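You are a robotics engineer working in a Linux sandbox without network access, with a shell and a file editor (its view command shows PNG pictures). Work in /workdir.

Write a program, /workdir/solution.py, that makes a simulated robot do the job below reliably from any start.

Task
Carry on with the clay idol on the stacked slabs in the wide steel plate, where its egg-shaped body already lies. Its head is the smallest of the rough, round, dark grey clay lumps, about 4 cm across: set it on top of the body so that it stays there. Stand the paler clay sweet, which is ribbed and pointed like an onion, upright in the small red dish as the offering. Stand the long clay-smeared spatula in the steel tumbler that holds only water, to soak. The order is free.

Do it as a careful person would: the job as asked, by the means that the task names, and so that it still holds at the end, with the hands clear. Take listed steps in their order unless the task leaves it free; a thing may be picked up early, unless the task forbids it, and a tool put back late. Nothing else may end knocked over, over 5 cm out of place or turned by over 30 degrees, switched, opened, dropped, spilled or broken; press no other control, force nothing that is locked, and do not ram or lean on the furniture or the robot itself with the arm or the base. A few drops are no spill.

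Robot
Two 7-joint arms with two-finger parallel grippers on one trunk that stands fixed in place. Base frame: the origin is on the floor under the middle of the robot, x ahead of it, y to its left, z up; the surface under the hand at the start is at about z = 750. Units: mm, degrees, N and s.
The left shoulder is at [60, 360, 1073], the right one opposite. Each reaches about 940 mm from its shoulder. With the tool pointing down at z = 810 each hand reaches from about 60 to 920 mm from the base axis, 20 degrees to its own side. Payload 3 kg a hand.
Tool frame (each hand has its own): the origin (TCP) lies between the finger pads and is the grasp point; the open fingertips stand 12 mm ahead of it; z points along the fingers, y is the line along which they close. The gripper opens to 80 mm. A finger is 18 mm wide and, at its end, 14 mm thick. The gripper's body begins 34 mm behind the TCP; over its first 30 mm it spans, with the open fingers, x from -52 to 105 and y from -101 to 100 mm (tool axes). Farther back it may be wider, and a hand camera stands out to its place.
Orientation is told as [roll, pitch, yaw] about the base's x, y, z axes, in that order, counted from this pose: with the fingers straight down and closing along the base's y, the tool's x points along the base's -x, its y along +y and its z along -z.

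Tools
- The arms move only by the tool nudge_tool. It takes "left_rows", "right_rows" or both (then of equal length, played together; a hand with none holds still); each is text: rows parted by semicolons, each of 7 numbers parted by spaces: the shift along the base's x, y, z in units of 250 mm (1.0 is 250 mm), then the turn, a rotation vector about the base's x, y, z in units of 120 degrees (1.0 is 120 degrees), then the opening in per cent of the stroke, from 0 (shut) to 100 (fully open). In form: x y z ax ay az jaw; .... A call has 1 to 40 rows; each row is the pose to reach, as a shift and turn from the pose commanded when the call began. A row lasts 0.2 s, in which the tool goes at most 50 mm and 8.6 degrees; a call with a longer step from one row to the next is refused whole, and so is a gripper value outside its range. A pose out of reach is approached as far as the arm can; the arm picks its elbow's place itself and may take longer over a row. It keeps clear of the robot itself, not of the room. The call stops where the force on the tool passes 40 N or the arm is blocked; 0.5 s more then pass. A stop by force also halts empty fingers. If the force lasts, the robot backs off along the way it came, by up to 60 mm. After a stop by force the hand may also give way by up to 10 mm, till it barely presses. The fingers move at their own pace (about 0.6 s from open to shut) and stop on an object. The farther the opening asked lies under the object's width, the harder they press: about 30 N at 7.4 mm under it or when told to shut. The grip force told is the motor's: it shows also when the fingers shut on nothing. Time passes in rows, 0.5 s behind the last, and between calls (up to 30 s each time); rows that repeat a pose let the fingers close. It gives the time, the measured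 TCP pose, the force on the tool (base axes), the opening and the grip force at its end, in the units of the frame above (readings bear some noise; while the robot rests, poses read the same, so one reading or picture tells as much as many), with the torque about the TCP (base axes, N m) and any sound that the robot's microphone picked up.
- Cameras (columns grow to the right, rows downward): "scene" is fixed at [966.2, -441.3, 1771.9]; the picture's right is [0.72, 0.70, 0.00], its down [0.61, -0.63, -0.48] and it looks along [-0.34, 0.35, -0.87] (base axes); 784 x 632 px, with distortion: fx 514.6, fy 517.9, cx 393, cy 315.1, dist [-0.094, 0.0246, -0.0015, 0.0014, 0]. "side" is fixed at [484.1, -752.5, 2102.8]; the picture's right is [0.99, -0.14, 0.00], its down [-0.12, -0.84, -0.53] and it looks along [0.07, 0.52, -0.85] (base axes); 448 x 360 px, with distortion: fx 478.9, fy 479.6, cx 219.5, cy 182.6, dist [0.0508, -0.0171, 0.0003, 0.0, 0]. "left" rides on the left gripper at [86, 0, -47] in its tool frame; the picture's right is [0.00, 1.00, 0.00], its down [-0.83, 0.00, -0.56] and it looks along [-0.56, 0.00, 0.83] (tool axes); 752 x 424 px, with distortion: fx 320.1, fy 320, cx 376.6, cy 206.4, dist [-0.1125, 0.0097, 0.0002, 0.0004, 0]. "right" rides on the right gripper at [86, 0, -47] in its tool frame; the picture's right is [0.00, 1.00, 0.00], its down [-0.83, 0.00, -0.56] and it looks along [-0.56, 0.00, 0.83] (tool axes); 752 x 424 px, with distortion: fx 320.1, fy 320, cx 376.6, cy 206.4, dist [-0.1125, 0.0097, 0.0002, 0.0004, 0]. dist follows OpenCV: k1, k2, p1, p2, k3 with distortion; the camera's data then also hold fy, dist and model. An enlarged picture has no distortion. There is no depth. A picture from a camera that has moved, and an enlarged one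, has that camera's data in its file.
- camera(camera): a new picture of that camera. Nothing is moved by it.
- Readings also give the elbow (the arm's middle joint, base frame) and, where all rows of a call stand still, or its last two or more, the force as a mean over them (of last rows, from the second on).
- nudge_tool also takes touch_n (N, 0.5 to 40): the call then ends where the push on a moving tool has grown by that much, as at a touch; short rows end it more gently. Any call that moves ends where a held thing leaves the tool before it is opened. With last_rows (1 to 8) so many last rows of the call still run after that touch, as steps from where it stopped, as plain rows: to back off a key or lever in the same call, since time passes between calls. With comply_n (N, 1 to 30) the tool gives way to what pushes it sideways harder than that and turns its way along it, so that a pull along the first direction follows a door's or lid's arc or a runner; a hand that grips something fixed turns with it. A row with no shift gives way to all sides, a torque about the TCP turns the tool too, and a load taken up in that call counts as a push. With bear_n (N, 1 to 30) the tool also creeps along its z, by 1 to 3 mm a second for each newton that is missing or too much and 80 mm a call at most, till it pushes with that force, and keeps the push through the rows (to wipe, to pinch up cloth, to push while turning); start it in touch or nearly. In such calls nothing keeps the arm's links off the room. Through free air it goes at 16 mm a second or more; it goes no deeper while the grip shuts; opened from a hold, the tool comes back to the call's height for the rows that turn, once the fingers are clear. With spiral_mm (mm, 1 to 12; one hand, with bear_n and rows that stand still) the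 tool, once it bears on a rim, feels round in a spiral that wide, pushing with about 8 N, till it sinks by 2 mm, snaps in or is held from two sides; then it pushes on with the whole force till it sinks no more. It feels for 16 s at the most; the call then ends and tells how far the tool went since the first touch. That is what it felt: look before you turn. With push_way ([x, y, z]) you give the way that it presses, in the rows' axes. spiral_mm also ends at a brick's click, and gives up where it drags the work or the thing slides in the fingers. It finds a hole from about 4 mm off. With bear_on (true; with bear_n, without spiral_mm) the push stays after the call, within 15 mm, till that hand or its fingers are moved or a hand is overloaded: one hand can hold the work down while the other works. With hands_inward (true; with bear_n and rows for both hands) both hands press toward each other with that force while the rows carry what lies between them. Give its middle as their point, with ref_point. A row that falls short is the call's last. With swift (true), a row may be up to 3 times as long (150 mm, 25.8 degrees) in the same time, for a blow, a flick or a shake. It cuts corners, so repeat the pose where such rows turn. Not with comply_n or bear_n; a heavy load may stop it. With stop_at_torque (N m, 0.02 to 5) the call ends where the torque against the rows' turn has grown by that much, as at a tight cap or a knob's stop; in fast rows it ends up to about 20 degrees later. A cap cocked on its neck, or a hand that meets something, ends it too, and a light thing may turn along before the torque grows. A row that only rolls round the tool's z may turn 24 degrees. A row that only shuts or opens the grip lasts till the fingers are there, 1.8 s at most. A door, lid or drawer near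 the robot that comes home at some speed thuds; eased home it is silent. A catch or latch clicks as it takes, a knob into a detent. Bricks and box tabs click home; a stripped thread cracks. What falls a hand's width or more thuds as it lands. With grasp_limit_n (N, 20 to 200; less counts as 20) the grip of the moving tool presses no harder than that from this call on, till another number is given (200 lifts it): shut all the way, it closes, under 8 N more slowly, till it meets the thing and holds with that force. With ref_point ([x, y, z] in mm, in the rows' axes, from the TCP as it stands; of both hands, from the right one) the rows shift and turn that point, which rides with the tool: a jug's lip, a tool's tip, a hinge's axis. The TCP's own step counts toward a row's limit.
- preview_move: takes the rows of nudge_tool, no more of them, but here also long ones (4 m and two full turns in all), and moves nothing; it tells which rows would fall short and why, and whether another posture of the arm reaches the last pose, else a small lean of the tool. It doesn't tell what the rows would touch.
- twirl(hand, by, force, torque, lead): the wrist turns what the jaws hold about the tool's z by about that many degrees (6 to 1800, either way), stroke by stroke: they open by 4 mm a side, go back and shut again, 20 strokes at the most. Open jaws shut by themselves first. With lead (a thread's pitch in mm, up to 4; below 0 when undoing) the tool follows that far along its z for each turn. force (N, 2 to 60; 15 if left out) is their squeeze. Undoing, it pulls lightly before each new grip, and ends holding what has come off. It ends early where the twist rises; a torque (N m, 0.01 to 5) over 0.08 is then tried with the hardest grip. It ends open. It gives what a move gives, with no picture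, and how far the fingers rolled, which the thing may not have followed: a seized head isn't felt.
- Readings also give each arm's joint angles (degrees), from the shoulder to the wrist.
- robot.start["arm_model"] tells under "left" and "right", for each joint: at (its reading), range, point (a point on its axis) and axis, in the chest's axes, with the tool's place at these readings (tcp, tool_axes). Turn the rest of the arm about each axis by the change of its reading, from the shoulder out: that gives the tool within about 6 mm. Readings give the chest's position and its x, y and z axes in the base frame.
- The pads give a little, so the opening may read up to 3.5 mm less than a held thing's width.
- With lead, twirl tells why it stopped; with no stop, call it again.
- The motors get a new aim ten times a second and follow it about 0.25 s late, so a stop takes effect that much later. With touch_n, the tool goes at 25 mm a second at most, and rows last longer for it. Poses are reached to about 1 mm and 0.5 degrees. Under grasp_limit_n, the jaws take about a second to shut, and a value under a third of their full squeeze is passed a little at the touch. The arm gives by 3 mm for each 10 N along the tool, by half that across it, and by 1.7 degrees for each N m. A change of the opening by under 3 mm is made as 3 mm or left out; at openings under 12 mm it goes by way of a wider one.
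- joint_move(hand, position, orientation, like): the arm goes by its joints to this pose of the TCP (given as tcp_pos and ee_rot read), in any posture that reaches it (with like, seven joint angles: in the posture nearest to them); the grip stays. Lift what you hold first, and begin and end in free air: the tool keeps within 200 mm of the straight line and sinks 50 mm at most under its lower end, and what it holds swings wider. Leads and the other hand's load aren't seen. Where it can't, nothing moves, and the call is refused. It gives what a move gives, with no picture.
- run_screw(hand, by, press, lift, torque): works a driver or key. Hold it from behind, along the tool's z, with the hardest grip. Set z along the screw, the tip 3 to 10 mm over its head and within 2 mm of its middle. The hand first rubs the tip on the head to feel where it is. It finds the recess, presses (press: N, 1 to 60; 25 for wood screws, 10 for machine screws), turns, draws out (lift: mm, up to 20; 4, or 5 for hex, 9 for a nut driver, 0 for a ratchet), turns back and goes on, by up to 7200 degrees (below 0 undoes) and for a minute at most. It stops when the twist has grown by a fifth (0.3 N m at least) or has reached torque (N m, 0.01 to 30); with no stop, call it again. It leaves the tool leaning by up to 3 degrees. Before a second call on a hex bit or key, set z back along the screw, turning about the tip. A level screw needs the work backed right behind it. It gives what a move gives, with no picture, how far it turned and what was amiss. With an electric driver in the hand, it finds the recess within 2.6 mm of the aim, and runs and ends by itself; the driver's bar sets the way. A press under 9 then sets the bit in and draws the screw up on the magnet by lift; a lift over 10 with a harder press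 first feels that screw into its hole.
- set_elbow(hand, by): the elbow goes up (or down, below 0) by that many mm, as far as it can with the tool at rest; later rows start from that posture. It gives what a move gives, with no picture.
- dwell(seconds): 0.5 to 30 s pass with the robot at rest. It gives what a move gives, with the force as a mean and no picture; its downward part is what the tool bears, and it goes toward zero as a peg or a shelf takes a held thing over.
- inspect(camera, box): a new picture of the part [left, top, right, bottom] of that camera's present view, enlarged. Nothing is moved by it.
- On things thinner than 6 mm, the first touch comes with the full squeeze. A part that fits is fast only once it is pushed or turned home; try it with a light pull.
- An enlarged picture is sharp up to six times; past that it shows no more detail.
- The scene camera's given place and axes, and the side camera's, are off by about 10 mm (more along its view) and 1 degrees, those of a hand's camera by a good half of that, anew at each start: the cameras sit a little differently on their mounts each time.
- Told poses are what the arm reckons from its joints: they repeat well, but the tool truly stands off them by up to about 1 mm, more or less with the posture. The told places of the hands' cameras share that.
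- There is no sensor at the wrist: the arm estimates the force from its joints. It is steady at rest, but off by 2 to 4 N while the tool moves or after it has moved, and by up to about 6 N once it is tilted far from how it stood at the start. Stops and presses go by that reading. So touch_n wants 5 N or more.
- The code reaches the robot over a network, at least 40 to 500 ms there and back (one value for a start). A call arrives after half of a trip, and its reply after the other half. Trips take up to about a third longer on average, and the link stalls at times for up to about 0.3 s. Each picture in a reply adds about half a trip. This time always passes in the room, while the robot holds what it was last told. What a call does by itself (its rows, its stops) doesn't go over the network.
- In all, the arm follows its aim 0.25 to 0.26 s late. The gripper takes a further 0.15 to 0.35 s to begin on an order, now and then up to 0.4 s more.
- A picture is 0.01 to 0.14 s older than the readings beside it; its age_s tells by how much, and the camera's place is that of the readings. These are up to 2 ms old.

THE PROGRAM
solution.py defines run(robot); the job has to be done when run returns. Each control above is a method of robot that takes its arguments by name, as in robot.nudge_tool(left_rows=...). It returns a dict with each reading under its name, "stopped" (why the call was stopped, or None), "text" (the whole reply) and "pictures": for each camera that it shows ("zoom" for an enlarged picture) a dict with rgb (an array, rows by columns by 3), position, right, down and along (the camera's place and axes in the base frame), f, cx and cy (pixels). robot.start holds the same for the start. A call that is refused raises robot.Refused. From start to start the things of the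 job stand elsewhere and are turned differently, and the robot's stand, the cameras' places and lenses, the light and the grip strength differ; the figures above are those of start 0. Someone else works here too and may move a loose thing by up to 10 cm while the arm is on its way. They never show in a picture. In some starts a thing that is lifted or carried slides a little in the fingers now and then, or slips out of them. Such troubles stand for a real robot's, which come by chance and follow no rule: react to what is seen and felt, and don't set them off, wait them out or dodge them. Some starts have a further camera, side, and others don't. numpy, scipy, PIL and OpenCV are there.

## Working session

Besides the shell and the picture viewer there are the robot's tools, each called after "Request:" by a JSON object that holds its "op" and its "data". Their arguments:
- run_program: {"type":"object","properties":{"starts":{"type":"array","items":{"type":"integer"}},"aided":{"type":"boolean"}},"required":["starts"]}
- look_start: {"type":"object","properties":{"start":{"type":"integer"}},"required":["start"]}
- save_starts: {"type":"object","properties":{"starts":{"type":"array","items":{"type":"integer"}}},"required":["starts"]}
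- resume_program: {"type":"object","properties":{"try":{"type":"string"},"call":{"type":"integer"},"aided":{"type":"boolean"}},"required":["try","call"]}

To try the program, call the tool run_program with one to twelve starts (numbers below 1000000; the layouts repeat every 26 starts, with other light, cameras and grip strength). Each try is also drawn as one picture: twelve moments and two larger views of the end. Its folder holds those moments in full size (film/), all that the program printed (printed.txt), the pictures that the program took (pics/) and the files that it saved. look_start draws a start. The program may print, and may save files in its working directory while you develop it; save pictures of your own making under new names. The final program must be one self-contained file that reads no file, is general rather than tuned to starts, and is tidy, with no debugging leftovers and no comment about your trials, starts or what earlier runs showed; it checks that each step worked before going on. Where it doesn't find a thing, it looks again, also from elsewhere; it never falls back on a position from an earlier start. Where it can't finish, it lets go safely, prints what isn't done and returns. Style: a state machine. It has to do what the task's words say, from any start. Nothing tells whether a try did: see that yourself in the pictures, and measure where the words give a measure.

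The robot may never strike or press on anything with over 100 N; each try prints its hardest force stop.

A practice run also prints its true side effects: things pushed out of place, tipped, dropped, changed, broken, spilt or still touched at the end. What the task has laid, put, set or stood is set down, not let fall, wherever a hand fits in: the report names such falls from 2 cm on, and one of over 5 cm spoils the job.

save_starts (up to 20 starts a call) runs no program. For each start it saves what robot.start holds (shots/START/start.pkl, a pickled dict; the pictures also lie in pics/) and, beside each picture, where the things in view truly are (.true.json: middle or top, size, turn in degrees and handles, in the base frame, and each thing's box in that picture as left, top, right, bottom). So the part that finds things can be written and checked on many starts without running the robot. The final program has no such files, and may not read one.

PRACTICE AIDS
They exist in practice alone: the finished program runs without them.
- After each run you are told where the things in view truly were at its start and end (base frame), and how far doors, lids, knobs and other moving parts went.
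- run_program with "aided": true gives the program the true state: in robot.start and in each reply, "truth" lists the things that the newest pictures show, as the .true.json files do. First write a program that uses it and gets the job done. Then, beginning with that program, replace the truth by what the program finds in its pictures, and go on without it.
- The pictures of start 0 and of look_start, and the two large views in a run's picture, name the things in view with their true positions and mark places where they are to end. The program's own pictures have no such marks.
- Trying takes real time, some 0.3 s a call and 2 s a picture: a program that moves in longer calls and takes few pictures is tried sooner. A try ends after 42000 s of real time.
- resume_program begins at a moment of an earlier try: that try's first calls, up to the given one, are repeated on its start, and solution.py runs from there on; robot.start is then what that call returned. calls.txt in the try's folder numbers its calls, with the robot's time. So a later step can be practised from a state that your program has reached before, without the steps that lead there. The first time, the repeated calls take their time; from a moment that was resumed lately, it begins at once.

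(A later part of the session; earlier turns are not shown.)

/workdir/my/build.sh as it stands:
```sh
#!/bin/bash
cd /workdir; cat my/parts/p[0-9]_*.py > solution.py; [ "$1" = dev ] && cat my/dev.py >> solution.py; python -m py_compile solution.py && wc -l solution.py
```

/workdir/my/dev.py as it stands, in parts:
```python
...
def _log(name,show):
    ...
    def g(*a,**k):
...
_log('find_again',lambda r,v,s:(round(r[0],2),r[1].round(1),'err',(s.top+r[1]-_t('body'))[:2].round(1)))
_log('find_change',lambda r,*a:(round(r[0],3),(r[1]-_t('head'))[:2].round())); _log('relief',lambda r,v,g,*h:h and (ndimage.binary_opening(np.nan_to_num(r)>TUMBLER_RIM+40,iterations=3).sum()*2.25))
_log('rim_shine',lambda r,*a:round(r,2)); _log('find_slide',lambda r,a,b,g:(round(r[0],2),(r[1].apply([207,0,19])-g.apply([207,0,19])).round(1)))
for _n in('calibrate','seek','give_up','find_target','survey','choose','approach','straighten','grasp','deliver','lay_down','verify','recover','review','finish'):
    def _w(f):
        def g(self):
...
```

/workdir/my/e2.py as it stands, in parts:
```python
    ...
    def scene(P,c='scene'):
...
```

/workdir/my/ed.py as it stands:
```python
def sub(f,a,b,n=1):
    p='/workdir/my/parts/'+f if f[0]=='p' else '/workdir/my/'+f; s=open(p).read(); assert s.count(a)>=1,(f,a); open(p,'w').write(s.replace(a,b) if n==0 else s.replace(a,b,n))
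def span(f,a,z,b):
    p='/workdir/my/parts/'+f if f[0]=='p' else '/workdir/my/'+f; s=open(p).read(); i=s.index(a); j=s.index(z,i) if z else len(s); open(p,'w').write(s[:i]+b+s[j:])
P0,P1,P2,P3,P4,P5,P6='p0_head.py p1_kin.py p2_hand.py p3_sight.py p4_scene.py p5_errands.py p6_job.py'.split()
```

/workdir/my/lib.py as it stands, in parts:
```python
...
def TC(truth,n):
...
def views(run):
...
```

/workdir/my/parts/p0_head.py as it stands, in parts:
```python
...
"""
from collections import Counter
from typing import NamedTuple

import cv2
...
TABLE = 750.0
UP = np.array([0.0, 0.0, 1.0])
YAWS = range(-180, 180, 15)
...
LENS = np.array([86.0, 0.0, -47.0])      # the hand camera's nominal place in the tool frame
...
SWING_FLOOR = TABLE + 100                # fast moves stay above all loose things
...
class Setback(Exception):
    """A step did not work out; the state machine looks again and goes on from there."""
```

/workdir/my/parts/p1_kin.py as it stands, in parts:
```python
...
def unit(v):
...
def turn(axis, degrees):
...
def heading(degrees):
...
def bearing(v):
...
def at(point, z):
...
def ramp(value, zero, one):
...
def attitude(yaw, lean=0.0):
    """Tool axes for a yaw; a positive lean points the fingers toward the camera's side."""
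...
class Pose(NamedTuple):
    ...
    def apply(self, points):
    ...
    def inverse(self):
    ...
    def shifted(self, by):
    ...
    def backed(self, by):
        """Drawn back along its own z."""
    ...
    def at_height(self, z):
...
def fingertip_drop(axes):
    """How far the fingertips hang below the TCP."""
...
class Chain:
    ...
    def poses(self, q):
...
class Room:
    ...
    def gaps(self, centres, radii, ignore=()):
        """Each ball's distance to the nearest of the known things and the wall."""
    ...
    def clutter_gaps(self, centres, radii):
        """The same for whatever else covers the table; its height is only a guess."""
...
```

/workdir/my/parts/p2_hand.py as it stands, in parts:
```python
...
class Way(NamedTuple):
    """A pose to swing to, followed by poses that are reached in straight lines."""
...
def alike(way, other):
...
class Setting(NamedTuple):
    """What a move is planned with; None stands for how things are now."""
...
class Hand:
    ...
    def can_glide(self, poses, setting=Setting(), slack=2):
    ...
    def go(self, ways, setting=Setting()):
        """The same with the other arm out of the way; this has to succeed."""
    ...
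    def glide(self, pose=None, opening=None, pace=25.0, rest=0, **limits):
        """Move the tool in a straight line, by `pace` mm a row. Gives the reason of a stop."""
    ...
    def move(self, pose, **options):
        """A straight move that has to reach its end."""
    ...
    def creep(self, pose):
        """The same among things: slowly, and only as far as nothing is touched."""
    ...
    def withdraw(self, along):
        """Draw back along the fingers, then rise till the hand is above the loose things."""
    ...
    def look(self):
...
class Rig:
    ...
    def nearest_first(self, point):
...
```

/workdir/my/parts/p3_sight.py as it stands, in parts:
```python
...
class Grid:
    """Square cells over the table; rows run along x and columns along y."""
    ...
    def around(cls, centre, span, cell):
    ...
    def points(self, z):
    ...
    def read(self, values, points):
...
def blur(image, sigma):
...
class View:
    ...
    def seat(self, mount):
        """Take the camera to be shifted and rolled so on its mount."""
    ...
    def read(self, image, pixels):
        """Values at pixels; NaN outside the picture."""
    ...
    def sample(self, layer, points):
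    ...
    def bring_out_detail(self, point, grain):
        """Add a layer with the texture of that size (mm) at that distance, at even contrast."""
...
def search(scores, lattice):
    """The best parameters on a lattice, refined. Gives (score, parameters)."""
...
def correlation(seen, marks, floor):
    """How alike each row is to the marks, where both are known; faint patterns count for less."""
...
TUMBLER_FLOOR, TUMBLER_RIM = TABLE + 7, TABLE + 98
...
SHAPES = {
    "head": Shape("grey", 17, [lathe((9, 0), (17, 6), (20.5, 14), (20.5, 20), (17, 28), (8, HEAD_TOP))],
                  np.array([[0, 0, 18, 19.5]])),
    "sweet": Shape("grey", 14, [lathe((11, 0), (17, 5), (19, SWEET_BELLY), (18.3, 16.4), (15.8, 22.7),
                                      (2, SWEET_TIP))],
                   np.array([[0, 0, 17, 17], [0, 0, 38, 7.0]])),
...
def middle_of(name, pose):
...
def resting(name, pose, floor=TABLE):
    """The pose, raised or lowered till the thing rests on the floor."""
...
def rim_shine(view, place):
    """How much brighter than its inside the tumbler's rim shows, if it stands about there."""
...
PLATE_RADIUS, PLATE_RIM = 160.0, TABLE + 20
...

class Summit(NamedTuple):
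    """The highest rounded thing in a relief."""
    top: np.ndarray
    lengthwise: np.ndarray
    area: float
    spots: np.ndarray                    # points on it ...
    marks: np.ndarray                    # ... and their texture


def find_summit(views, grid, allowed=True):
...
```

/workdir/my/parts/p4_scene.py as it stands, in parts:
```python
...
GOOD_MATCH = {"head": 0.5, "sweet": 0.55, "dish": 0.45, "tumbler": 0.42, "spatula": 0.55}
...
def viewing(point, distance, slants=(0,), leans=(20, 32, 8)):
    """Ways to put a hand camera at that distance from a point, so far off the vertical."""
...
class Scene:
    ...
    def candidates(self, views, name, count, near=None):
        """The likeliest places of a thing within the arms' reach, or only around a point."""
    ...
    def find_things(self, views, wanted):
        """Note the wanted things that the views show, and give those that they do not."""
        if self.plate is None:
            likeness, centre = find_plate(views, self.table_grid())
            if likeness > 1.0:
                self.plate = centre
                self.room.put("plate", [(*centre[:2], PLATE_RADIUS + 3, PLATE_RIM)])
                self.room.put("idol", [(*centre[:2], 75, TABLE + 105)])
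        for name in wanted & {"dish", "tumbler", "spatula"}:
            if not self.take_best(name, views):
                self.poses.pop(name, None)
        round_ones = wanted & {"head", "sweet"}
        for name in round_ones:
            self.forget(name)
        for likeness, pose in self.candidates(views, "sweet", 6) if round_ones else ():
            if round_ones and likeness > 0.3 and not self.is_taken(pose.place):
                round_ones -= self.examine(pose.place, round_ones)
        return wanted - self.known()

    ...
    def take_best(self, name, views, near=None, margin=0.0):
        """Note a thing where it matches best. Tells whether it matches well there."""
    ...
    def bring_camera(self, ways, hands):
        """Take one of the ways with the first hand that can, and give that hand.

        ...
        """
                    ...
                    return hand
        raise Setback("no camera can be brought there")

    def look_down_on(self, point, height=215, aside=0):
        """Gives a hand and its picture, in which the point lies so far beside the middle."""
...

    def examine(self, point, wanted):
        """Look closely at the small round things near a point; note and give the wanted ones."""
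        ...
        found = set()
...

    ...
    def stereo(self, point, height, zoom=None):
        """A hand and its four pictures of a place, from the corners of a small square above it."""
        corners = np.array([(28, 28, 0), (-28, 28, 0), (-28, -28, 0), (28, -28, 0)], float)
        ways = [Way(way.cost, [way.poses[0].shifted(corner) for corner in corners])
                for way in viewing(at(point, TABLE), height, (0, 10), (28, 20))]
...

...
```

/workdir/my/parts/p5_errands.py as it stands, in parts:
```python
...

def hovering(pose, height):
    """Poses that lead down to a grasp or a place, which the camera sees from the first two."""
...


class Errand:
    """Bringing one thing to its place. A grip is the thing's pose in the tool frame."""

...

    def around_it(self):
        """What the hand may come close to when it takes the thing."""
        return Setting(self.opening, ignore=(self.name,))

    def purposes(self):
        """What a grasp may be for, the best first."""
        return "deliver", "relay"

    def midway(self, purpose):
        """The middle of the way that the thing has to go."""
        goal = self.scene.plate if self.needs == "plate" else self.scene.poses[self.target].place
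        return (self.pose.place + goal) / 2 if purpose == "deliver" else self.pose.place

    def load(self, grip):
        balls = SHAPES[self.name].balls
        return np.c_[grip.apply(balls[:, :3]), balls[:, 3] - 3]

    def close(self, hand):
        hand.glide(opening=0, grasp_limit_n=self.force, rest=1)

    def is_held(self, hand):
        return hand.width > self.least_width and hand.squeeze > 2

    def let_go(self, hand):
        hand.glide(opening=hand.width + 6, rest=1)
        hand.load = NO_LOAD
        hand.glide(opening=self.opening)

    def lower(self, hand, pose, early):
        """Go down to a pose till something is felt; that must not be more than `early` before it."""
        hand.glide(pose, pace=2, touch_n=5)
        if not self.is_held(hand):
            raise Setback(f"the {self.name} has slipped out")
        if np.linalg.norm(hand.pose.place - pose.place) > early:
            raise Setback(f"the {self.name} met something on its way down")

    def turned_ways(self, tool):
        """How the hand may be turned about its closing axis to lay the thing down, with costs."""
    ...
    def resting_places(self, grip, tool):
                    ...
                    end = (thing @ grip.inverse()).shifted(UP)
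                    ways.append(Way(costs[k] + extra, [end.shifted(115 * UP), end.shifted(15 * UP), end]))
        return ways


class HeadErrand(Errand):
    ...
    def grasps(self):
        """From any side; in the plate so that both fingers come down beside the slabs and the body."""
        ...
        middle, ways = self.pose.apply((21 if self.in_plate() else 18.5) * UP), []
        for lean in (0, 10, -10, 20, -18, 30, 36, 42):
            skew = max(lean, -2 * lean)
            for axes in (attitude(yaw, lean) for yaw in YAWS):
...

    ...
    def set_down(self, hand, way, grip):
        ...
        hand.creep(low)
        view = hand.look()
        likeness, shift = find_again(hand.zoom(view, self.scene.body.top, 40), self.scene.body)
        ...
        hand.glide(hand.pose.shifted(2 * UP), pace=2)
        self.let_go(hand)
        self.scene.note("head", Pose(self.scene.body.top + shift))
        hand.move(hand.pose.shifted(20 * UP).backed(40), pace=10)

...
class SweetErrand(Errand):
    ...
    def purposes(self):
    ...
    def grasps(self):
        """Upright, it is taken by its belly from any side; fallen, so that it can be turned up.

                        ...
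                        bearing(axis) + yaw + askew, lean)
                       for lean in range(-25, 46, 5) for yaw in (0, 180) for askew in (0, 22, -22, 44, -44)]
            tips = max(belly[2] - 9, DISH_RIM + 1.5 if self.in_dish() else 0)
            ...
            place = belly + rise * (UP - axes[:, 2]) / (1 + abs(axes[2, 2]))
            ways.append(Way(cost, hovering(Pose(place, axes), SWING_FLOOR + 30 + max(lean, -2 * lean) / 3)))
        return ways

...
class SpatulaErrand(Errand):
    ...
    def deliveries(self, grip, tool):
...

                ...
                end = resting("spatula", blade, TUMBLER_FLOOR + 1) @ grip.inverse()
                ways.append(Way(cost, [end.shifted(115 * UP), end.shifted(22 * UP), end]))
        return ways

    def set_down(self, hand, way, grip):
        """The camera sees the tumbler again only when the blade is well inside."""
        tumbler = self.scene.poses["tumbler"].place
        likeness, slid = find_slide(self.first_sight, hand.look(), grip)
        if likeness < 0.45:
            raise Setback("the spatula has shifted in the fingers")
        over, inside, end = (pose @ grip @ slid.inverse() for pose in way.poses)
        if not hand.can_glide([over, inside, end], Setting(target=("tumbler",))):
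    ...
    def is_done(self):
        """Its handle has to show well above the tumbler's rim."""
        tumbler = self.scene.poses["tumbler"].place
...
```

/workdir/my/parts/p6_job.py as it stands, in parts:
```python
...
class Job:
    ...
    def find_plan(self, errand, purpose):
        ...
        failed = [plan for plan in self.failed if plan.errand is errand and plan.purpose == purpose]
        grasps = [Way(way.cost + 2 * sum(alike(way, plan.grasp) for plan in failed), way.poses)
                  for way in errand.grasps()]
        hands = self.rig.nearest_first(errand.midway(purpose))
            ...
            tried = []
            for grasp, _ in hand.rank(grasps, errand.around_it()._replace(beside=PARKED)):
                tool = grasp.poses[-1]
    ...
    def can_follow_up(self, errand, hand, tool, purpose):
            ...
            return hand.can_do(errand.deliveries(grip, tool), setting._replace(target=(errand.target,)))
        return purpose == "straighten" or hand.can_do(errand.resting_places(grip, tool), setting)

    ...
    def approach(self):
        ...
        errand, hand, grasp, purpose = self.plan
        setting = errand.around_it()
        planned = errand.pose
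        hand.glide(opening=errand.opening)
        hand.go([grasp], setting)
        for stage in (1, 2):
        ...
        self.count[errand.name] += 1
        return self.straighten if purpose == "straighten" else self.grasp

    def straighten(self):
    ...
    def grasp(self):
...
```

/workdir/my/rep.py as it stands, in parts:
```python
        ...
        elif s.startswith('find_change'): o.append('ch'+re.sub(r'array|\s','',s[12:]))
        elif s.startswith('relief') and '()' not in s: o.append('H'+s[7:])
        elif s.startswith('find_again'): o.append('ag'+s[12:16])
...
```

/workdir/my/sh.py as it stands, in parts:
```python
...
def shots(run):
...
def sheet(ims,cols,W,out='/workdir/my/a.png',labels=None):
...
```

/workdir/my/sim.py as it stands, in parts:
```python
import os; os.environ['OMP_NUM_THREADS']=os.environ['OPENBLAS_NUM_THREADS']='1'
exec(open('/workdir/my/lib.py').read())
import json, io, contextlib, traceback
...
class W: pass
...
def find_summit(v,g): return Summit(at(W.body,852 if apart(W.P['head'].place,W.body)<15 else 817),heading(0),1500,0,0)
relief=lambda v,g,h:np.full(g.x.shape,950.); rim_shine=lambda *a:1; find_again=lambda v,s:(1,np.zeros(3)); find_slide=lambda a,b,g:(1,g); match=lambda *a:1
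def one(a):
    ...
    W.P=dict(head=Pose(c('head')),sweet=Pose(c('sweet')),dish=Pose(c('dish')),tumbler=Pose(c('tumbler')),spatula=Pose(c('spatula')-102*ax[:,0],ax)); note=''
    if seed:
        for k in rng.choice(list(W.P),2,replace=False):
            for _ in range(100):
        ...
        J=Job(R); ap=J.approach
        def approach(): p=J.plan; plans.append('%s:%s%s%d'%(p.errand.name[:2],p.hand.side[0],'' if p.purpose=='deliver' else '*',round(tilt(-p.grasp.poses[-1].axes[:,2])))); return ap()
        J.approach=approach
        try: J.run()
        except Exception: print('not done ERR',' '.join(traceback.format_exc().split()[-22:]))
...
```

```bash
cd /workdir; cat > /tmp/e.py <<'EOF'
import sys; sys.path.insert(0,'/workdir/my')
from ed import *
sub(P0,'from collections import Counter\n','from collections import Counter\nfrom contextlib import suppress\n')
sub(P0,'''goes on from there."""
''','''goes on from there."""


class OutOfReach(Setback):
    """No camera can be brought to a place."""
''')
sub(P3,'class Summit(NamedTuple):','''def leaning_handle(views, place):
    """How much of a straight line that rises outward from the tumbler's rim the relief shows."""
    grid = Grid.around(place, 66, 1.5)
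    heights = relief(views, grid, TUMBLER_RIM + 100) - TUMBLER_RIM
    out = np.arange(38, 58.0)
    rays = np.array([grid.read(heights, place + out[:, None] * heading(yaw)) for yaw in range(0, 360, 3)])
    return max((np.abs(rays - slope * (out - 22)) < 12).mean(axis=1).max() for slope in np.arange(1.4, 3, 0.2))


class Summit(NamedTuple):''')
sub(P4,'raise Setback("no camera can be brought there")','raise OutOfReach("no camera can be brought there")')
sub(P4,'''            if not self.take_best(name, views):
                self.poses.pop(name, None)''','''            if not (self.take_best(name, views) or self.look_closer(name, views)):
                self.poses.pop(name, None)''')
sub(P4,'''                round_ones -= self.examine(pose.place, round_ones)
''','''                with suppress(OutOfReach):
                    round_ones -= self.examine(pose.place, round_ones)
''')
sub(P4,'''    def examine(self, point, wanted):''','''    def look_closer(self, name, views):
        """Check from straight above what the views, perhaps through glare, only hint at."""
        for likeness, pose in self.candidates(views, name, 3)[:1]:
            if likeness > GOOD_MATCH[name] - 0.17:
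                middle = middle_of(name, pose)
                with suppress(OutOfReach):
                    return self.take_best(name, [self.look_down_on(middle, 300)[1]], middle, margin=0.1)
        return False

    def examine(self, point, wanted):''')
span(P5,'    def around_it(self):\n        """What','    def midway','''    def purposes(self):
        """What the hand may come down for, the best first."""
        return "deliver", "relay", "push"

    def ways(self, purpose):
        return self.pushes() if purpose == "push" else self.grasps()

    def around_it(self, purpose):
        """What the way down to the thing is planned with."""
        return Setting(0 if purpose == "push" else self.opening, ignore=(self.name,))

    def pushes(self):
        """Ways to shove it with shut fingers from a corner, where they do not fit, into the open."""
        balls, middle, ways = SHAPES[self.name].balls, middle_of(self.name, self.pose), []
        centres, radii = self.pose.apply(balls[:, :3]), balls[:, 3]
        levels = [TABLE + 5, PLATE_RIM + 2][:1 + ((centres[:, 2] + radii).max() > PLATE_RIM + 10)]
        for course in YAWS:
            ahead = heading(course)
            path = centres + np.arange(0, 91, 10)[:, None, None] * ahead
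            room = np.minimum(self.room.gaps(path, radii, (self.name,)),
                              path[..., 0] - radii - self.room.edge).min(axis=1)
            if room[0] < -14 or room.min() < room[0] - 2 or room[-1] < max(room[0] + 15, 20):
                continue
            behind = ((middle - centres) @ ahead + radii).max() + 20
            cost = 6 * ramp(room[-1], 100, 20) + 3 * ramp(self.room.clutter_gaps(path[-1], radii).min(), 30, -10)
            for tips, side, lean in product(levels, (180, 90, -90), (0, 20, 40, -18)):
                axes = attitude(course + side, lean)
                start = Pose(at(middle - behind * ahead - 10 * axes[:, 2], tips + fingertip_drop(axes)), axes)
                ways.append(Way(cost + abs(lean) / 20 + (tips > PLATE_RIM),
                                [*hovering(start, lean), start.shifted((behind + 55) * ahead)]))
        return ways

''')
sub(P0,'from typing import','from itertools import product\nfrom typing import')
span(P5,'def hovering(','class Errand','''def hovering(pose, lean):
    """Poses that lead down to a pose with that lean, which the camera sees from the first two."""
    near = pose.backed(40)
    high = near.backed(20)
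    height = SWING_FLOOR + 30 + max(lean, -2 * lean) / 3
    return [high.at_height(max(height, high.place[2] + 20)), near, pose]


''')
span(P5,'''        for lean in (0, 10, -10, 20, -18, 30, 36, 42):
            skew''','        return ways','''        for lean, yaw in product((0, 10, -10, 20, -18, 30, 36, 42), YAWS):
            axes = attitude(yaw, lean)
            ways.append(Way(max(lean, -2 * lean) / 12 + 8 * abs(axes[:, 1] @ inward),
                            hovering(Pose(middle, axes), lean)))
''')
sub(P5,'hovering(Pose(place, axes), SWING_FLOOR + 30 + max(lean, -2 * lean) / 3)','hovering(Pose(place, axes), lean)')
sub(P5,'''    def around_it(self):
        return super().around_it()._replace''','''    def around_it(self, purpose):
        return super().around_it(purpose)._replace''')
sub(P5,'for askew in (0, 22, -22, 44, -44)]','for askew in (0, 22, -22)]')
sub(P5,'''                    ways.append(Way(costs[k] + extra, [end.shifted(115 * UP), end.shifted(15 * UP), end]))
''','''                    if thing.apply(SHAPES[self.name].balls[:, :3])[:, 0].min() > self.room.edge + 40:
                        ways.append(Way(costs[k] + extra, [end.shifted(115 * UP), end.shifted(15 * UP), end]))
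''')
sub(P5,'[end.shifted(115 * UP), end.shifted(22 * UP), end]))','[end.shifted(115 * UP), end]))')
span(P5,'        over, inside, end = (pose @ grip','        self.let_go(hand)\n        hand.move(hand.pose.backed(60)','''        over, end = (pose @ grip @ slid.inverse() for pose in way.poses)
        if not hand.can_glide([over, end], Setting(target=("tumbler",))):
            raise Setback("the way into the tumbler is not free")
        short = max(TUMBLER_RIM + 18 - end.apply(LENS)[2], 0)
        hand.creep(over)
        hand.creep(end.shifted((short + 22) * UP))
        self.lower(hand, end.shifted(short * UP), early=18)
        if rim_shine(hand.look(), tumbler) < 0.24:
            raise Setback("the tumbler is not around the blade")
        if short > 1:
            self.lower(hand, end, early=18)
''')
sub(P5,'"""The camera sees the tumbler again only when the blade is well inside."""','"""The camera sees into the tumbler only from a little above its rim, with the blade inside."""')
span(P5,'        """Its handle has to show well',None,'''        tumbler = self.scene.poses["tumbler"].place
        return leaning_handle(self.scene.stereo(tumbler, 400)[1], tumbler) > 0.55


''')
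sub(P6,'''        grasps = [Way(way.cost + 2 * sum(alike(way, plan.grasp) for plan in failed), way.poses)
                  for way in errand.grasps()]''','''        grasps = [Way(way.cost + 2 * sum(alike(way, plan.grasp) for plan in failed), way.poses)
                  for way in errand.ways(purpose)]''')
sub(P6,'errand.around_it()._replace','errand.around_it(purpose)._replace')
sub(P6,'''        return purpose == "straighten" or hand.can_do''','''        return purpose != "relay" or hand.can_do''')
sub(P6,'setting = errand.around_it()\n','setting = errand.around_it(purpose)\n')
sub(P6,'''        hand.glide(opening=errand.opening)
        hand.go([grasp]''','''        hand.glide(opening=setting.opening)
        hand.go([grasp]''')
sub(P6,'''        return self.straighten if purpose == "straighten" else self.grasp
''','''        return {"straighten": self.straighten, "push": self.push}.get(purpose, self.grasp)

    def push(self):
        errand, hand, way, _ = self.plan
        hand.creep(hand.pose.shifted(way.poses[-1].place - way.poses[-2].place))
        hand.withdraw(40)
        self.plan = None
        return self.survey
''')
sub('dev.py',"'straighten','grasp'","'straighten','push','grasp'")
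sub('dev.py',"; _log('relief',lambda r,v,g,*h:h and (ndimage.binary_opening(np.nan_to_num(r)>TUMBLER_RIM+40,iterations=3).sum()*2.25))","; _log('leaning_handle',lambda r,*a:round(r,2))")
sub('rep.py',"elif s.startswith('relief') and '()' not in s: o.append('H'+s[7:])","elif s.startswith('leaning_handle'): o.append('H'+s[15:])")
sub('sim.py','relief=lambda v,g,h:np.full(g.x.shape,950.);','leaning_handle=lambda v,p:float(W.P["spatula"].place[2]>800);')
# sim: pushes move the thing; seed 3 lays the sweet against the plate or tumbler
sub('sim.py',"        J.approach=approach\n","""        J.approach=approach; pu=J.push
        def push(): n=J.plan.errand.name; d=J.plan.grasp.poses[-1].place-J.plan.grasp.poses[-2].place; W.P[n]=W.P[n].shifted(unit(d)*70); return pu()
        J.push=push
""")
sub('sim.py',"    if seed:\n","""    if seed in(3,4):
        c0,r0=(W.plate,179) if seed==3 else (W.P['tumbler'].place,54); a=bearing(W.P['sweet'].place-c0)+rng.uniform(-20,20); ax=turn(UP,a+rng.choice([-1,1])*rng.uniform(65,95))@turn([0,1,0],118)
        W.P['sweet']=resting('sweet',Pose(at(c0,TABLE)+r0*heading(a)-11.5*ax[:,2],ax))
    elif seed:
""")
sub('sim.py',"'' if p.purpose=='deliver' else '*'","'' if p.purpose=='deliver' else '*'+p.purpose[0]")
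EOF
python /tmp/e.py; grep -n "def purposes" -A3 my/parts/p5*; my/build.sh dev; timeout 280 python my/sim.py "[19,1,3,9,12,17]" "[3,4]" v | cut -c1-260; timeout 250 python my/sim.py "[1,24]" "[1]" v | cut -c1-260
```

```text
48:    def purposes(self):
49-        """What the hand may come down for, the best first."""
50-        return "deliver", "relay", "push"
51-
--
239:    def purposes(self):
240-        return ("straighten",) if self.leans_in_dish() else super().purposes()
241-
242-    def grasps(self):
2142 solution.py
19/3 sw:l*p0 sw:l*r40 sw:r0 he:r0 sp:l20 164 35 [917, 936, 1227] [4, 2, 5] [] 
1/3 sw:l*p18 sw:l*r45 sw:r10 he:l0 sp:l35 154 33 [926, 912, 1025] [4, 1, 6] [] 
3/3 sw:l*p0 sw:l*r45 sw:r0 he:l0 sp:l35 152 33 [915, 912, 1223] [4, 1, 5] [] 
9/3 sw:l*p0 sw:l*r25 sw:r0 he:l10 sp:l35 154 34 [955, 912, 1037] [5, 1, 5] [] 
12/3 sw:r*p0 sw:r*r45 sw:r0 he:r0 sp:l35 159 33 [915, 947, 1050] [6, 2, 4] [] 
17/3 sw:l*p0 sw:l*r40 sw:r10 he:l0 sp:l20 158 33 [949, 912, 1017] [5, 1, 5] [] 
19/4 sw:l*p40 sw:l*r10 sw:r*r25 sw:r0 he:r0 sp:l20 194 42 [956, 936, 1227] [7, 2, 5] [] 
1/4 sw:r*p40 sw:l*p18 sw:r*r45 sw:r*r25 sw:l*r5 sw:l*r25 sw:r0 he:l0 sp:l35 239 60 [1238, 912, 1025] [22, 1, 6] ['2x grasp: the fingers did not get the sweet'] 
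3/4 sw:r*p40 sw:r*r10 sw:l*r45 sw:r0 he:l0 sp:l35 181 38 [955, 912, 1223] [6, 1, 5] [] 
9/4 sw:l*p40 sw:l*p0 sw:l*r30 sw:l*r45 sw:r0 he:l10 sp:l35 203 43 [928, 912, 1037] [6, 1, 5] [] 
12/4 he:r0 sw:r*p40 sw:r*r45 sw:r0 sp:l35 162 34 [936, 925, 1050] [2, 5, 4] [] 
17/4 sw:l*p40 sw:l*r10 sw:r*r45 sw:r10 he:l0 sp:l20 182 45 [951, 913, 1081] [7, 1, 4] [] 
n 12 with setbacks 1 not done 0 relays 12 cpu 39.0 60
1/1 sweetL spatula sw:l*p40 sw:r*r45 sw:r*r25 sw:l*r45 sw:l*r25 sw:r0 he:l0 sp:l35 206 62 [1238, 912, 1025] [18, 1, 6] ['2x grasp: the fingers did not get the sweet', '1x approach: the way to the sweet is not free'] 
24/1 tumbler spatula sw:r0 he:r30 92 14 [923, 929] [2, 3] ['1x not done: the spatula does not stand in the tumbler'] {'head': [445, -70], 'sweet': [306, 169], 'dish': [416, -300], 'tumbler': [418, -141], 'spatula': [452, 534]}
n 2 with setbacks 2 not done 1 relays 1 cpu 38.0 62
```

Request:
{"op": "run_program", "data": {"starts": [43,45,51], "aided": true}}

```text
start 43: the program ran to its end; ended at 252 s after 172 calls; force stops 0; side effects: none; picture: runs/018_start43/film.png
truly, at the start (base frame, mm): small stock lump middle [445.0, 30.0, 766.0]; clay ball middle [730.0, 106.0, 797.0]; dry clay modak middle [429.0, 112.0, 772.0], turned 75.0 degrees; red diya top [312.0, -290.0, 756.0], turned -75.0 degrees; clay spatula middle [491.0, 415.0, 765.0], turned -102.0 degrees; rinsing tumbler middle [342.0, 72.0, 799.0], turned 28.0 degrees; yellow flower bunch middle [809.0, 521.0, 1105.0], turned -90.0 degrees; string lights lead middle [428.0, 635.0, 1170.0]; string lights plug middle [350.0, 635.0, 1110.0], turned 0.0 degrees; socket switch middle [350.0, 633.0, 1022.0], turned to 8.0 degrees (shut -8.0, open 8.0);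 newspaper sheet middle [675.0, -245.0, 750.0], its own corners [[532.0, -92.0, 750.0], [548.0, -412.0, 751.0], [818.0, -398.0, 750.0], [801.0, -78.0, 751.0]], 100% lying open; tall vase middle [809.0, 538.0, 963.0], turned -90.0 degrees; small steel bowl middle [668.0, 398.0, 768.0], turned -90.0 degrees
truly, at the end (base frame, mm): small stock lump middle [731.0, 106.0, 832.0]; clay ball middle [730.0, 106.0, 796.0]; dry clay modak middle [311.0, -291.0, 778.0], turned 16.0 degrees; red diya top [312.0, -290.0, 756.0], turned -75.0 degrees; clay spatula middle [324.0, 92.0, 846.0], turned -41.0 degrees; rinsing tumbler middle [342.0, 72.0, 799.0], turned 28.0 degrees; string lights lead middle [428.0, 635.0, 1170.0]; string lights plug middle [350.0, 635.0, 1110.0], turned 0.0 degrees; socket switch middle [350.0, 633.0, 1022.0], turned to 8.0 degrees (shut -8.0, open 8.0); yellow flower bunch middle [809.0, 521.0, 1105.0], turned -90.0 degrees
truly, parts that move: socket switch turns from -8 (shut) to 8 (open) degrees: 8 at the start, 8 to 8 on the way, 8 at the end; wheel head turns from 0 (shut) to 360 (open) degrees: 0 at the start, 0 to 0 on the way, 0 at the end; right table drawer slides from 0 (shut) to 320 (open) mm: 0 at the start, 0 to 0 on the way, 0 at the end

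start 45: the program ran to its end; ended at 438 s after 276 calls; force stops 0; side effects: none; picture: runs/018_start45/film.png
truly, at the start (base frame, mm): small stock lump middle [445.0, -70.0, 766.0]; clay ball middle [730.0, 6.0, 797.0]; dry clay modak middle [464.0, 78.0, 772.0], turned -85.0 degrees; red diya top [407.0, -480.0, 756.0], turned 35.0 degrees; clay spatula middle [471.0, 301.0, 765.0], turned -76.0 degrees; rinsing tumbler middle [354.0, -26.0, 799.0], turned 147.0 degrees; small steel bowl middle [668.0, 298.0, 768.0], turned -90.0 degrees; string lights lead middle [428.0, 535.0, 1170.0]; string lights plug middle [350.0, 535.0, 1110.0], turned 0.0 degrees; socket switch middle [350.0, 533.0, 1022.0], turned to 8.0 degrees (shut -8.0, open 8.0); newspaper sheet middle [675.0, -345.0, 750.0], its own corners [[532.0, -192.0, 750.0], [548.0, -512.0, 751.0], [818.0, -498.0, 750.0], [801.0, -178.0, 751.0]], 100% lying open; small clay slab middle [730.0, 6.0, 774.0]; wide steel plate middle [721.0, 25.0, 759.0], turned -90.0 degrees; large clay slab middle [732.0, 24.0, 761.0]; yellow flower bunch middle [809.0, 421.0, 1105.0], turned -90.0 degrees; wheel head middle [680.0, -625.0, 815.0], turned to 0.0 degrees (shut 0.0, open 360.0)
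truly, at the end (base frame, mm): small stock lump middle [728.0, 11.0, 832.0]; clay ball middle [730.0, 6.0, 796.0]; dry clay modak middle [407.0, -477.0, 778.0], turned -143.0 degrees; red diya top [407.0, -480.0, 756.0], turned 35.0 degrees; clay spatula middle [335.0, -44.0, 845.0], turned 44.0 degrees; rinsing tumbler middle [354.0, -26.0, 799.0], turned 147.0 degrees; string lights lead middle [428.0, 535.0, 1170.0]; string lights plug middle [350.0, 535.0, 1110.0], turned 0.0 degrees; socket switch middle [350.0, 533.0, 1022.0], turned to 8.0 degrees (shut -8.0, open 8.0); yellow flower bunch middle [809.0, 421.0, 1105.0], turned -90.0 degrees
truly, parts that move: socket switch turns from -8 (shut) to 8 (open) degrees: 8 at the start, 8 to 8 on the way, 8 at the end; wheel head turns from 0 (shut) to 360 (open) degrees: 0 at the start, 0 to 0 on the way, 0 at the end; press lid turns from 0 (shut) to 105 (open) degrees: -0 at the start, -0 to -0 on the way, -0 at the end
setback in choose: the idol's body is not clear
setback in review: the head is not on the idol's body

start 51: the program ran to its end; ended at 341 s after 198 calls; force stops 0; side effects: none; picture: runs/018_start51/film.png
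truly, at the start (base frame, mm): small stock lump middle [395.0, -20.0, 766.0]; clay ball middle [680.0, 56.0, 797.0]; dry clay modak middle [374.0, 196.0, 772.0], turned -126.0 degrees; red diya top [425.0, -471.0, 756.0], turned -4.0 degrees; clay spatula middle [434.0, 412.0, 765.0], turned -39.0 degrees; rinsing tumbler middle [399.0, -185.0, 799.0], turned -17.0 degrees; newspaper sheet middle [625.0, -295.0, 750.0], its own corners [[482.0, -142.0, 750.0], [498.0, -462.0, 751.0], [768.0, -448.0, 750.0], [751.0, -128.0, 751.0]], 100% lying open; yellow flower bunch middle [759.0, 471.0, 1105.0], turned -90.0 degrees; string lights lead middle [378.0, 585.0, 1170.0]; string lights plug middle [300.0, 585.0, 1110.0], turned 0.0 degrees; small clay slab middle [680.0, 56.0, 774.0]
truly, at the end (base frame, mm): small stock lump middle [683.0, 54.0, 832.0]; clay ball middle [680.0, 56.0, 796.0]; dry clay modak middle [422.0, -470.0, 778.0], turned 168.0 degrees; red diya top [425.0, -471.0, 756.0], turned -4.0 degrees; clay spatula middle [379.0, -202.0, 846.0], turned 46.0 degrees; rinsing tumbler middle [399.0, -185.0, 799.0], turned -17.0 degrees; string lights lead middle [378.0, 585.0, 1170.0]; string lights plug middle [300.0, 585.0, 1110.0], turned 0.0 degrees; yellow flower bunch middle [759.0, 471.0, 1105.0], turned -90.0 degrees; socket switch middle [300.0, 583.0, 1022.0], turned to 8.0 degrees (shut -8.0, open 8.0)
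truly, parts that move: wheel head turns from 0 (shut) to 360 (open) degrees: 0 at the start, 0 to 0 on the way, 0 at the end; socket switch turns from -8 (shut) to 8 (open) degrees: 8 at the start, 8 to 8 on the way, 8 at the end; press lid turns from 0 (shut) to 105 (open) degrees: -0 at the start, -0 to -0 on the way, -0 at the end
setback in approach: the sweet is not where it was
```

```bash
cd /workdir; python my/rep.py 018; grep -E "find_summit|setback|find_plate" runs/018_start45/log.txt | cut -c1-120; grep -n "dwell" runs/017_start45/calls.txt | head -2; cat > /tmp/v.py <<'EOF'
exec(open('/workdir/my/lib.py').read())
import re
V=views('018_start45'); L=open('/workdir/runs/018_start45/log.txt').read(); ims=[];lab=[]
for k,what in re.findall(r'pic (\d+) \w+ zoom stereo\n.*find_summit.*\n(setback)?',L):
    k=int(k); W=[V[i] for i in range(k-6,k+1,2)]; b=TC(W[0].truth,'body'); g=Grid.around(b,55,1.); h=relief(W,g)
    if what: ims+=[V[k-1].rgb,W[0].rgb,np.nan_to_num(np.clip((h-TABLE)/116,0,1))[::-1,::-1]]; lab+=[V[k].side+' '+V[k].tag]*3
ims=[cv2.copyMakeBorder(i,0,0,42,42,0) if i.ndim==2 else i for i in ims]
sheet(ims,3,440,labels=lab)
EOF
python /tmp/v.py
```

```text
43 m0.42 m0.41 | sw:r | he:l ag0.74 | sp:l sl(0.65,([0.7,0.,-1.1])) rim0.33 H1.0
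45 m0.45 m0.43 | sw:r !choose: the idol's body is not clear! | he:r ag0.69 | sp:l sl(0.9,([-2.,0.,-1.8])) rim0.38 H1.0 !review: the head is not on the idol's body! H1.0
51 m0.47 m0.4 | sw:r !approach: the sweet is not where it was! | sw:r | he:l ag0.75 | sp:l sl(0.71,([-0.4,-0.,0.4])) rim0.33 H1.0
    find_plate (1.83, array([3., 5.]))
    find_summit (array([ -1.8,   2. , 815.5]), np.float64(2382.75), 164)
    find_summit (array([ 14.2,  -1.5, 818.5]), np.float64(500.0), 103)
setback in choose: the idol's body is not clear
    find_plate (1.81, array([3., 5.]))
    find_summit (array([ -1.6,   2.2, 815.5]), np.float64(2468.25), 165)
    find_summit (array([ -2.2,   3.7, 817. ]), np.float64(2423.0), 165)
    find_summit (array([ -3.5,   8.4, 848.5]), np.float64(590.0), 130)
    find_summit (array([-11.7, -34.4, 788.5]), np.float64(2140.0), 163)
setback in review: the head is not on the idol's body
    find_summit (array([ -3.3,   9.4, 848.5]), np.float64(688.0), 116)
55:55 90.8 s dwell
137:137 223.5 s dwell
```

View /workdir/my/a.png

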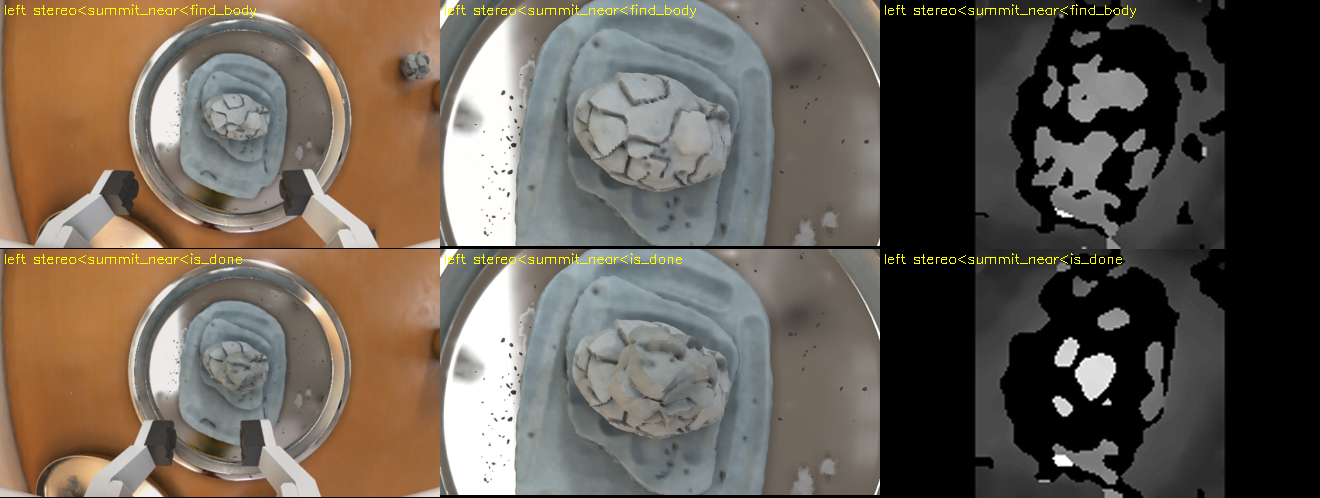

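```bash
cd /workdir; cat > /tmp/v.py <<'EOF'
exec(open('/workdir/my/lib.py').read())
import re
def agreement(W,g,zs):
    sc=[]
    for z in zs:
        seen=np.nan_to_num([v.sample('detail',g.points(z)) for v in W]); p=(seen**2).sum(0); sc.append(blur((seen.sum(0)**2-p)/3,3)/(blur(p,3)+.4))
    return np.max(sc,0).mean()
for r in ['018_start45','018_start43','018_start51']+['016_start%d'%n for n in(26,27,31,35,36,37,38,39,40,41)]+['017_start%d'%n for n in (44,46,48,49,50)]:
    V=views(r); L=open(f'/workdir/runs/{r}/log.txt').read()
    k=int(re.findall(r'pic (\d+) \w+ zoom stereo\n.*find_summit',L)[0]); W=[V[i] for i in range(k-6,k+1,2)]; b=TC(W[0].truth,'body'); g=Grid.around(b,20,1.); o=[]
    for v in W: v.bring_out_detail(b,1.0); v.sample('detail',b[None,None])
    rolls=np.arange(-2,2.1,.25)
    for d in rolls:
        for v in W: h=v.hidden; v.seat(v.m+[0,0,0,d]); v.hidden=h
        o.append(agreement(W,g,np.arange(803,824,1.5)))
    print(r[4:],W[0].side,'mount',W[0].m.round(1),'now %.2f best %.2f at %.2f'%(o[8],max(o),rolls[np.argmax(o)]))
EOF
python /tmp/v.py
```

```text
start45 left mount [-3.8  7.3 -7.4  0.4] now 0.55 best 0.64 at 0.75
start43 left mount [-4.5  3.8 -2.6  0.4] now 0.73 best 0.73 at 0.00
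start51 left mount [ 4.4  2.4 -3.7  0.2] now 0.75 best 0.76 at -0.25Traceback (most recent call last):
  File "/tmp/v.py", line 10, in <module>
    k=int(re.findall(r'pic (\d+) \w+ zoom stereo\n.*find_summit',L)[0]); W=[V[i] for i in range(k-6,k+1,2)]; b=TC(W[0].truth,'body'); g=Grid.around(b,20,1.); o=[]
          ~~~~~~~~~~~~~~~~~~~~~~~~~~~~~~~~~~~~~~~~~~~~~~~~~~~~~~~~~^^^
IndexError: list index out of range
```

```bash
cd /workdir; sed -i "s/zoom stereo\\\\n.\*find_summit',L)\[0\])/zoom \\\\w+\\\\n.*find_summit',L)[0])/" /tmp/v.py; grep -B3 -m2 find_summit runs/016_start26/log.txt | cut -c1-100; python /tmp/v.py 2>&1 | tail -16
```

```text
108.6 nudge left [699.8, -29.2, 998.4] [-0.1, 28.1, -150.0] F [0.1, 1.5, -0.3] w 80.0 0.1   
   pic 22 left  stereo
    relief ()
    find_summit (array([-4.000e-01,  9.000e-01,  8.155e+02]), np.float64(2457.0), 161)
--
   pic 29 left  stereo
   pic 30 left zoom stereo
    relief ()
    find_summit (array([-5.00e-01,  1.20e+00,  8.17e+02]), np.float64(2306.0), 163)
start45 left mount [-3.8  7.3 -7.4  0.4] now 0.55 best 0.64 at 0.75
start43 left mount [-4.5  3.8 -2.6  0.4] now 0.73 best 0.73 at 0.00
start51 left mount [ 4.4  2.4 -3.7  0.2] now 0.75 best 0.76 at -0.25
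Traceback (most recent call last):
  File "/tmp/v.py", line 10, in <module>
    k=int(re.findall(r'pic (\d+) \w+ zoom \w+\n.*find_summit',L)[0]); W=[V[i] for i in range(k-6,k+1,2)]; b=TC(W[0].truth,'body'); g=Grid.around(b,20,1.); o=[]
          ~~~~~~~~~~~~~~~~~~~~~~~~~~~~~~~~~~~~~~~~~~~~~~~~~~~~~~^^^
IndexError: list index out of range
```

```bash
cd /workdir; python - <<'EOF'
s=open('/tmp/v.py').read().replace(r"zoom \w+\n.*find_summit",r"zoom stereo\n(?:.*relief.*\n)?.*find_summit")
s=s.replace("rolls[np.argmax(o)]))","rolls[np.argmax(o)]),'age',[s['pic'].get('age_s') for s in shots(r)[k-6:k+1:2]],'pair',pairs(W,g))")
s=s.replace("for r in [","""def pairs(W,g):
    for v in W: h=v.hidden; v.seat(v.m); v.hidden=h
    P=g.points(814.); a=W[0].sample('detail',P).ravel(); o=[]
    for v in W[1:]:
        f=lambda S:correlation(np.array([v.sample('detail',P+[*s,0]).ravel() for s in S]),a,.01)
        o.append(search(f,np.mgrid[-3:3.1:1,-3:3.1:1])[1].round(1).tolist())
    return o
for r in [""")
open('/tmp/v.py','w').write(s)
EOF
python /tmp/v.py 2>&1 | cut -c6-200
```

```text
45 left mount [-3.8  7.3 -7.4  0.4] now 0.55 best 0.64 at 0.75 age [0.022, 0.039, 0.032, 0.046] pair [[-0.6, 1.9], [-0.6, 2.1], [-0.4, 1.4]]
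43 left mount [-4.5  3.8 -2.6  0.4] now 0.73 best 0.73 at 0.00 age [0.04, 0.026, 0.049, 0.049] pair [[0.5, -0.5], [0.1, 0.2], [0.0, -0.3]]
51 left mount [ 4.4  2.4 -3.7  0.2] now 0.75 best 0.76 at -0.25 age [0.082, 0.1, 0.095, 0.073] pair [[0.3, 0.1], [0.7, 0.6], [0.6, 0.8]]
26 left mount [-1.3  0.9 -6.4 -0.2] now 0.75 best 0.75 at 0.00 age [0.112, 0.107, 0.122, 0.11] pair [[0.1, 0.5], [0.4, 0.8], [0.6, 0.8]]
27 left mount [ 6.6 -1.6 -8.2  0. ] now 0.73 best 0.74 at 0.25 age [0.035, 0.022, 0.039, 0.04] pair [[-0.2, -0.4], [-0.8, 0.2], [-0.3, -0.2]]
31 left mount [ 0.9 -1.1 -0.8 -0.1] now 0.78 best 0.79 at 0.25 age [0.015, 0.036, 0.026, 0.017] pair [[-0.1, 0.1], [-0.1, 0.5], [-0.4, 0.3]]
35 left mount [-2.4  2.6 -7.   0.4] now 0.61 best 0.65 at 0.50 age [0.047, 0.042, 0.047, 0.028] pair [[0.6, 1.7], [0.6, 1.8], [0.5, 1.4]]
36 left mount [-1.2  4.1 -7.  -0.3] now 0.71 best 0.77 at -0.50 age [0.045, 0.048, 0.038, 0.048] pair [[0.2, -0.8], [0.6, -0.2], [0.5, 0.1]]
37 left mount [-2.1  3.4 -4.4  0. ] now 0.75 best 0.75 at 0.00 age [0.032, 0.031, 0.04, 0.052] pair [[0.2, 0.6], [0.4, 0.8], [0.5, 0.8]]
38 left mount [-6.9 -1.6  5.3 -0.2] now 0.77 best 0.77 at 0.25 age [0.034, 0.041, 0.044, 0.018] pair [[0.5, 0.0], [0.3, 0.8], [0.1, 0.4]]
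39 left mount [-3.4 -2.9  2.3 -0.2] now 0.71 best 0.75 at 0.50 age [0.045, 0.035, 0.053, 0.044] pair [[0.4, 0.7], [-0.3, 1.3], [-0.5, 1.3]]
40 left mount [ 0.6  2.1 -5.9 -0.3] now 0.76 best 0.76 at 0.00 age [0.028, 0.038, 0.049, 0.025] pair [[0.0, 0.5], [0.1, 0.9], [0.2, 0.9]]
41 left mount [-5.5  0.2  5.   0.5] now 0.75 best 0.75 at -0.25 age [0.077, 0.094, 0.097, 0.09] pair [[0.0, -0.5], [0.2, 0.0], [-0.0, -0.1]]
44 left mount [-2.2 -0.5 -1.9  0.5] now 0.76 best 0.76 at 0.00 age [0.111, 0.115, 0.133, 0.127] pair [[0.5, 0.4], [0.7, 1.0], [0.3, 0.9]]
46 left mount [-2.3  1.8 -7.2 -0.3] now 0.77 best 0.78 at -0.25 age [0.043, 0.025, 0.038, 0.017] pair [[0.7, -0.2], [0.7, 0.2], [0.4, 0.6]]
48 left mount [-6.1  2.8  4.2 -0.3] now 0.72 best 0.72 at 0.25 age [0.081, 0.107, 0.103, 0.103] pair [[1.0, 0.8], [0.9, 1.3], [0.7, 1.3]]
49 left mount [  0.   -5.3 -14.1  -0.1] now 0.78 best 0.78 at 0.00 age [0.036, 0.027, 0.045, 0.047] pair [[-0.2, -0.2], [-0.4, -0.1], [0.2, 0.1]]
50 left mount [-6.2  2.2  9.6 -0.3] now 0.76 best 0.76 at 0.00 age [0.109, 0.108, 0.1, 0.128] pair [[0.2, -0.4], [0.1, 0.4], [-0.1, 0.1]]
```

```bash
cd /workdir; cat > /tmp/e.py <<'EOF'
import sys; sys.path.insert(0,'/workdir/my')
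from ed import *
span(P4,'        ways = [Way(way.cost, [way.poses[0].shifted(corner) for corner in corners])','            view = hand.look()','''        ways = [Way(way.cost, way.poses + [way.poses[0].shifted(corner) for corner in corners])
                for way in viewing(at(point, TABLE), height, (0, 10), (28, 20))]
        hand = self.bring_camera(ways, self.rig.nearest_first(point))
        middle, views = hand.pose, []
        for corner in corners:
            hand.move(middle.shifted(corner), rest=2)
''')
EOF
python /tmp/e.py; my/build.sh dev; cp /tmp/v.py my/stereo_check.py
```

```text
2141 solution.py
```

Request:
{"op": "resume_program", "data": {"try": "017_start45", "call": 55, "aided": true}}

```text
start 45: the program ran to its end; ended at 993 s after 493 calls; force stops 0; side effects: none; picture: runs/019_start45/film.png
truly, at the start (base frame, mm): small stock lump middle [445.0, -70.0, 766.0]; clay ball middle [730.0, 6.0, 797.0]; dry clay modak middle [464.0, 78.0, 772.0], turned -85.0 degrees; red diya top [407.0, -480.0, 756.0], turned 35.0 degrees; clay spatula middle [471.0, 301.0, 765.0], turned -76.0 degrees; rinsing tumbler middle [354.0, -26.0, 799.0], turned 147.0 degrees; small steel bowl middle [668.0, 298.0, 768.0], turned -90.0 degrees; string lights lead middle [428.0, 535.0, 1170.0]; string lights plug middle [350.0, 535.0, 1110.0], turned 0.0 degrees; socket switch middle [350.0, 533.0, 1022.0], turned to 8.0 degrees (shut -8.0, open 8.0); newspaper sheet middle [675.0, -345.0, 750.0], its own corners [[532.0, -192.0, 750.0], [548.0, -512.0, 751.0], [818.0, -498.0, 750.0], [801.0, -178.0, 751.0]], 100% lying open; small clay slab middle [730.0, 6.0, 774.0]; wide steel plate middle [721.0, 25.0, 759.0], turned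 -90.0 degrees; large clay slab middle [732.0, 24.0, 761.0]; yellow flower bunch middle [809.0, 421.0, 1105.0], turned -90.0 degrees; wheel head middle [680.0, -625.0, 815.0], turned to 0.0 degrees (shut 0.0, open 360.0)
truly, at the end (base frame, mm): small stock lump middle [728.0, 11.0, 832.0]; clay ball middle [730.0, 6.0, 796.0]; dry clay modak middle [407.0, -482.0, 778.0], turned -103.0 degrees; red diya top [407.0, -480.0, 756.0], turned 35.0 degrees; clay spatula middle [381.0, -30.0, 846.0], turned 161.0 degrees; rinsing tumbler middle [354.0, -26.0, 799.0], turned 147.0 degrees; string lights lead middle [428.0, 535.0, 1170.0]; string lights plug middle [350.0, 535.0, 1110.0], turned 0.0 degrees; socket switch middle [350.0, 533.0, 1022.0], turned to 8.0 degrees (shut -8.0, open 8.0); yellow flower bunch middle [809.0, 421.0, 1105.0], turned -90.0 degrees
truly, parts that move: socket switch turns from -8 (shut) to 8 (open) degrees: 8 at the start, 8 to 8 on the way, 8 at the end; wheel head turns from 0 (shut) to 360 (open) degrees: 0 at the start, 0 to 0 on the way, 0 at the end; press lid turns from 0 (shut) to 105 (open) degrees: -0 at the start, -0 to -0 on the way, -0 at the end
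setback in approach: the way to the sweet is not free
setback in approach: the sweet is not where it was
setback in grasp: stopped in row 4 (right hand): the held thing left the tool; the commanded pose is now the m
setback in find_target: stopped (left hand): the held thing left the tool; the commanded pose is now the measu
```

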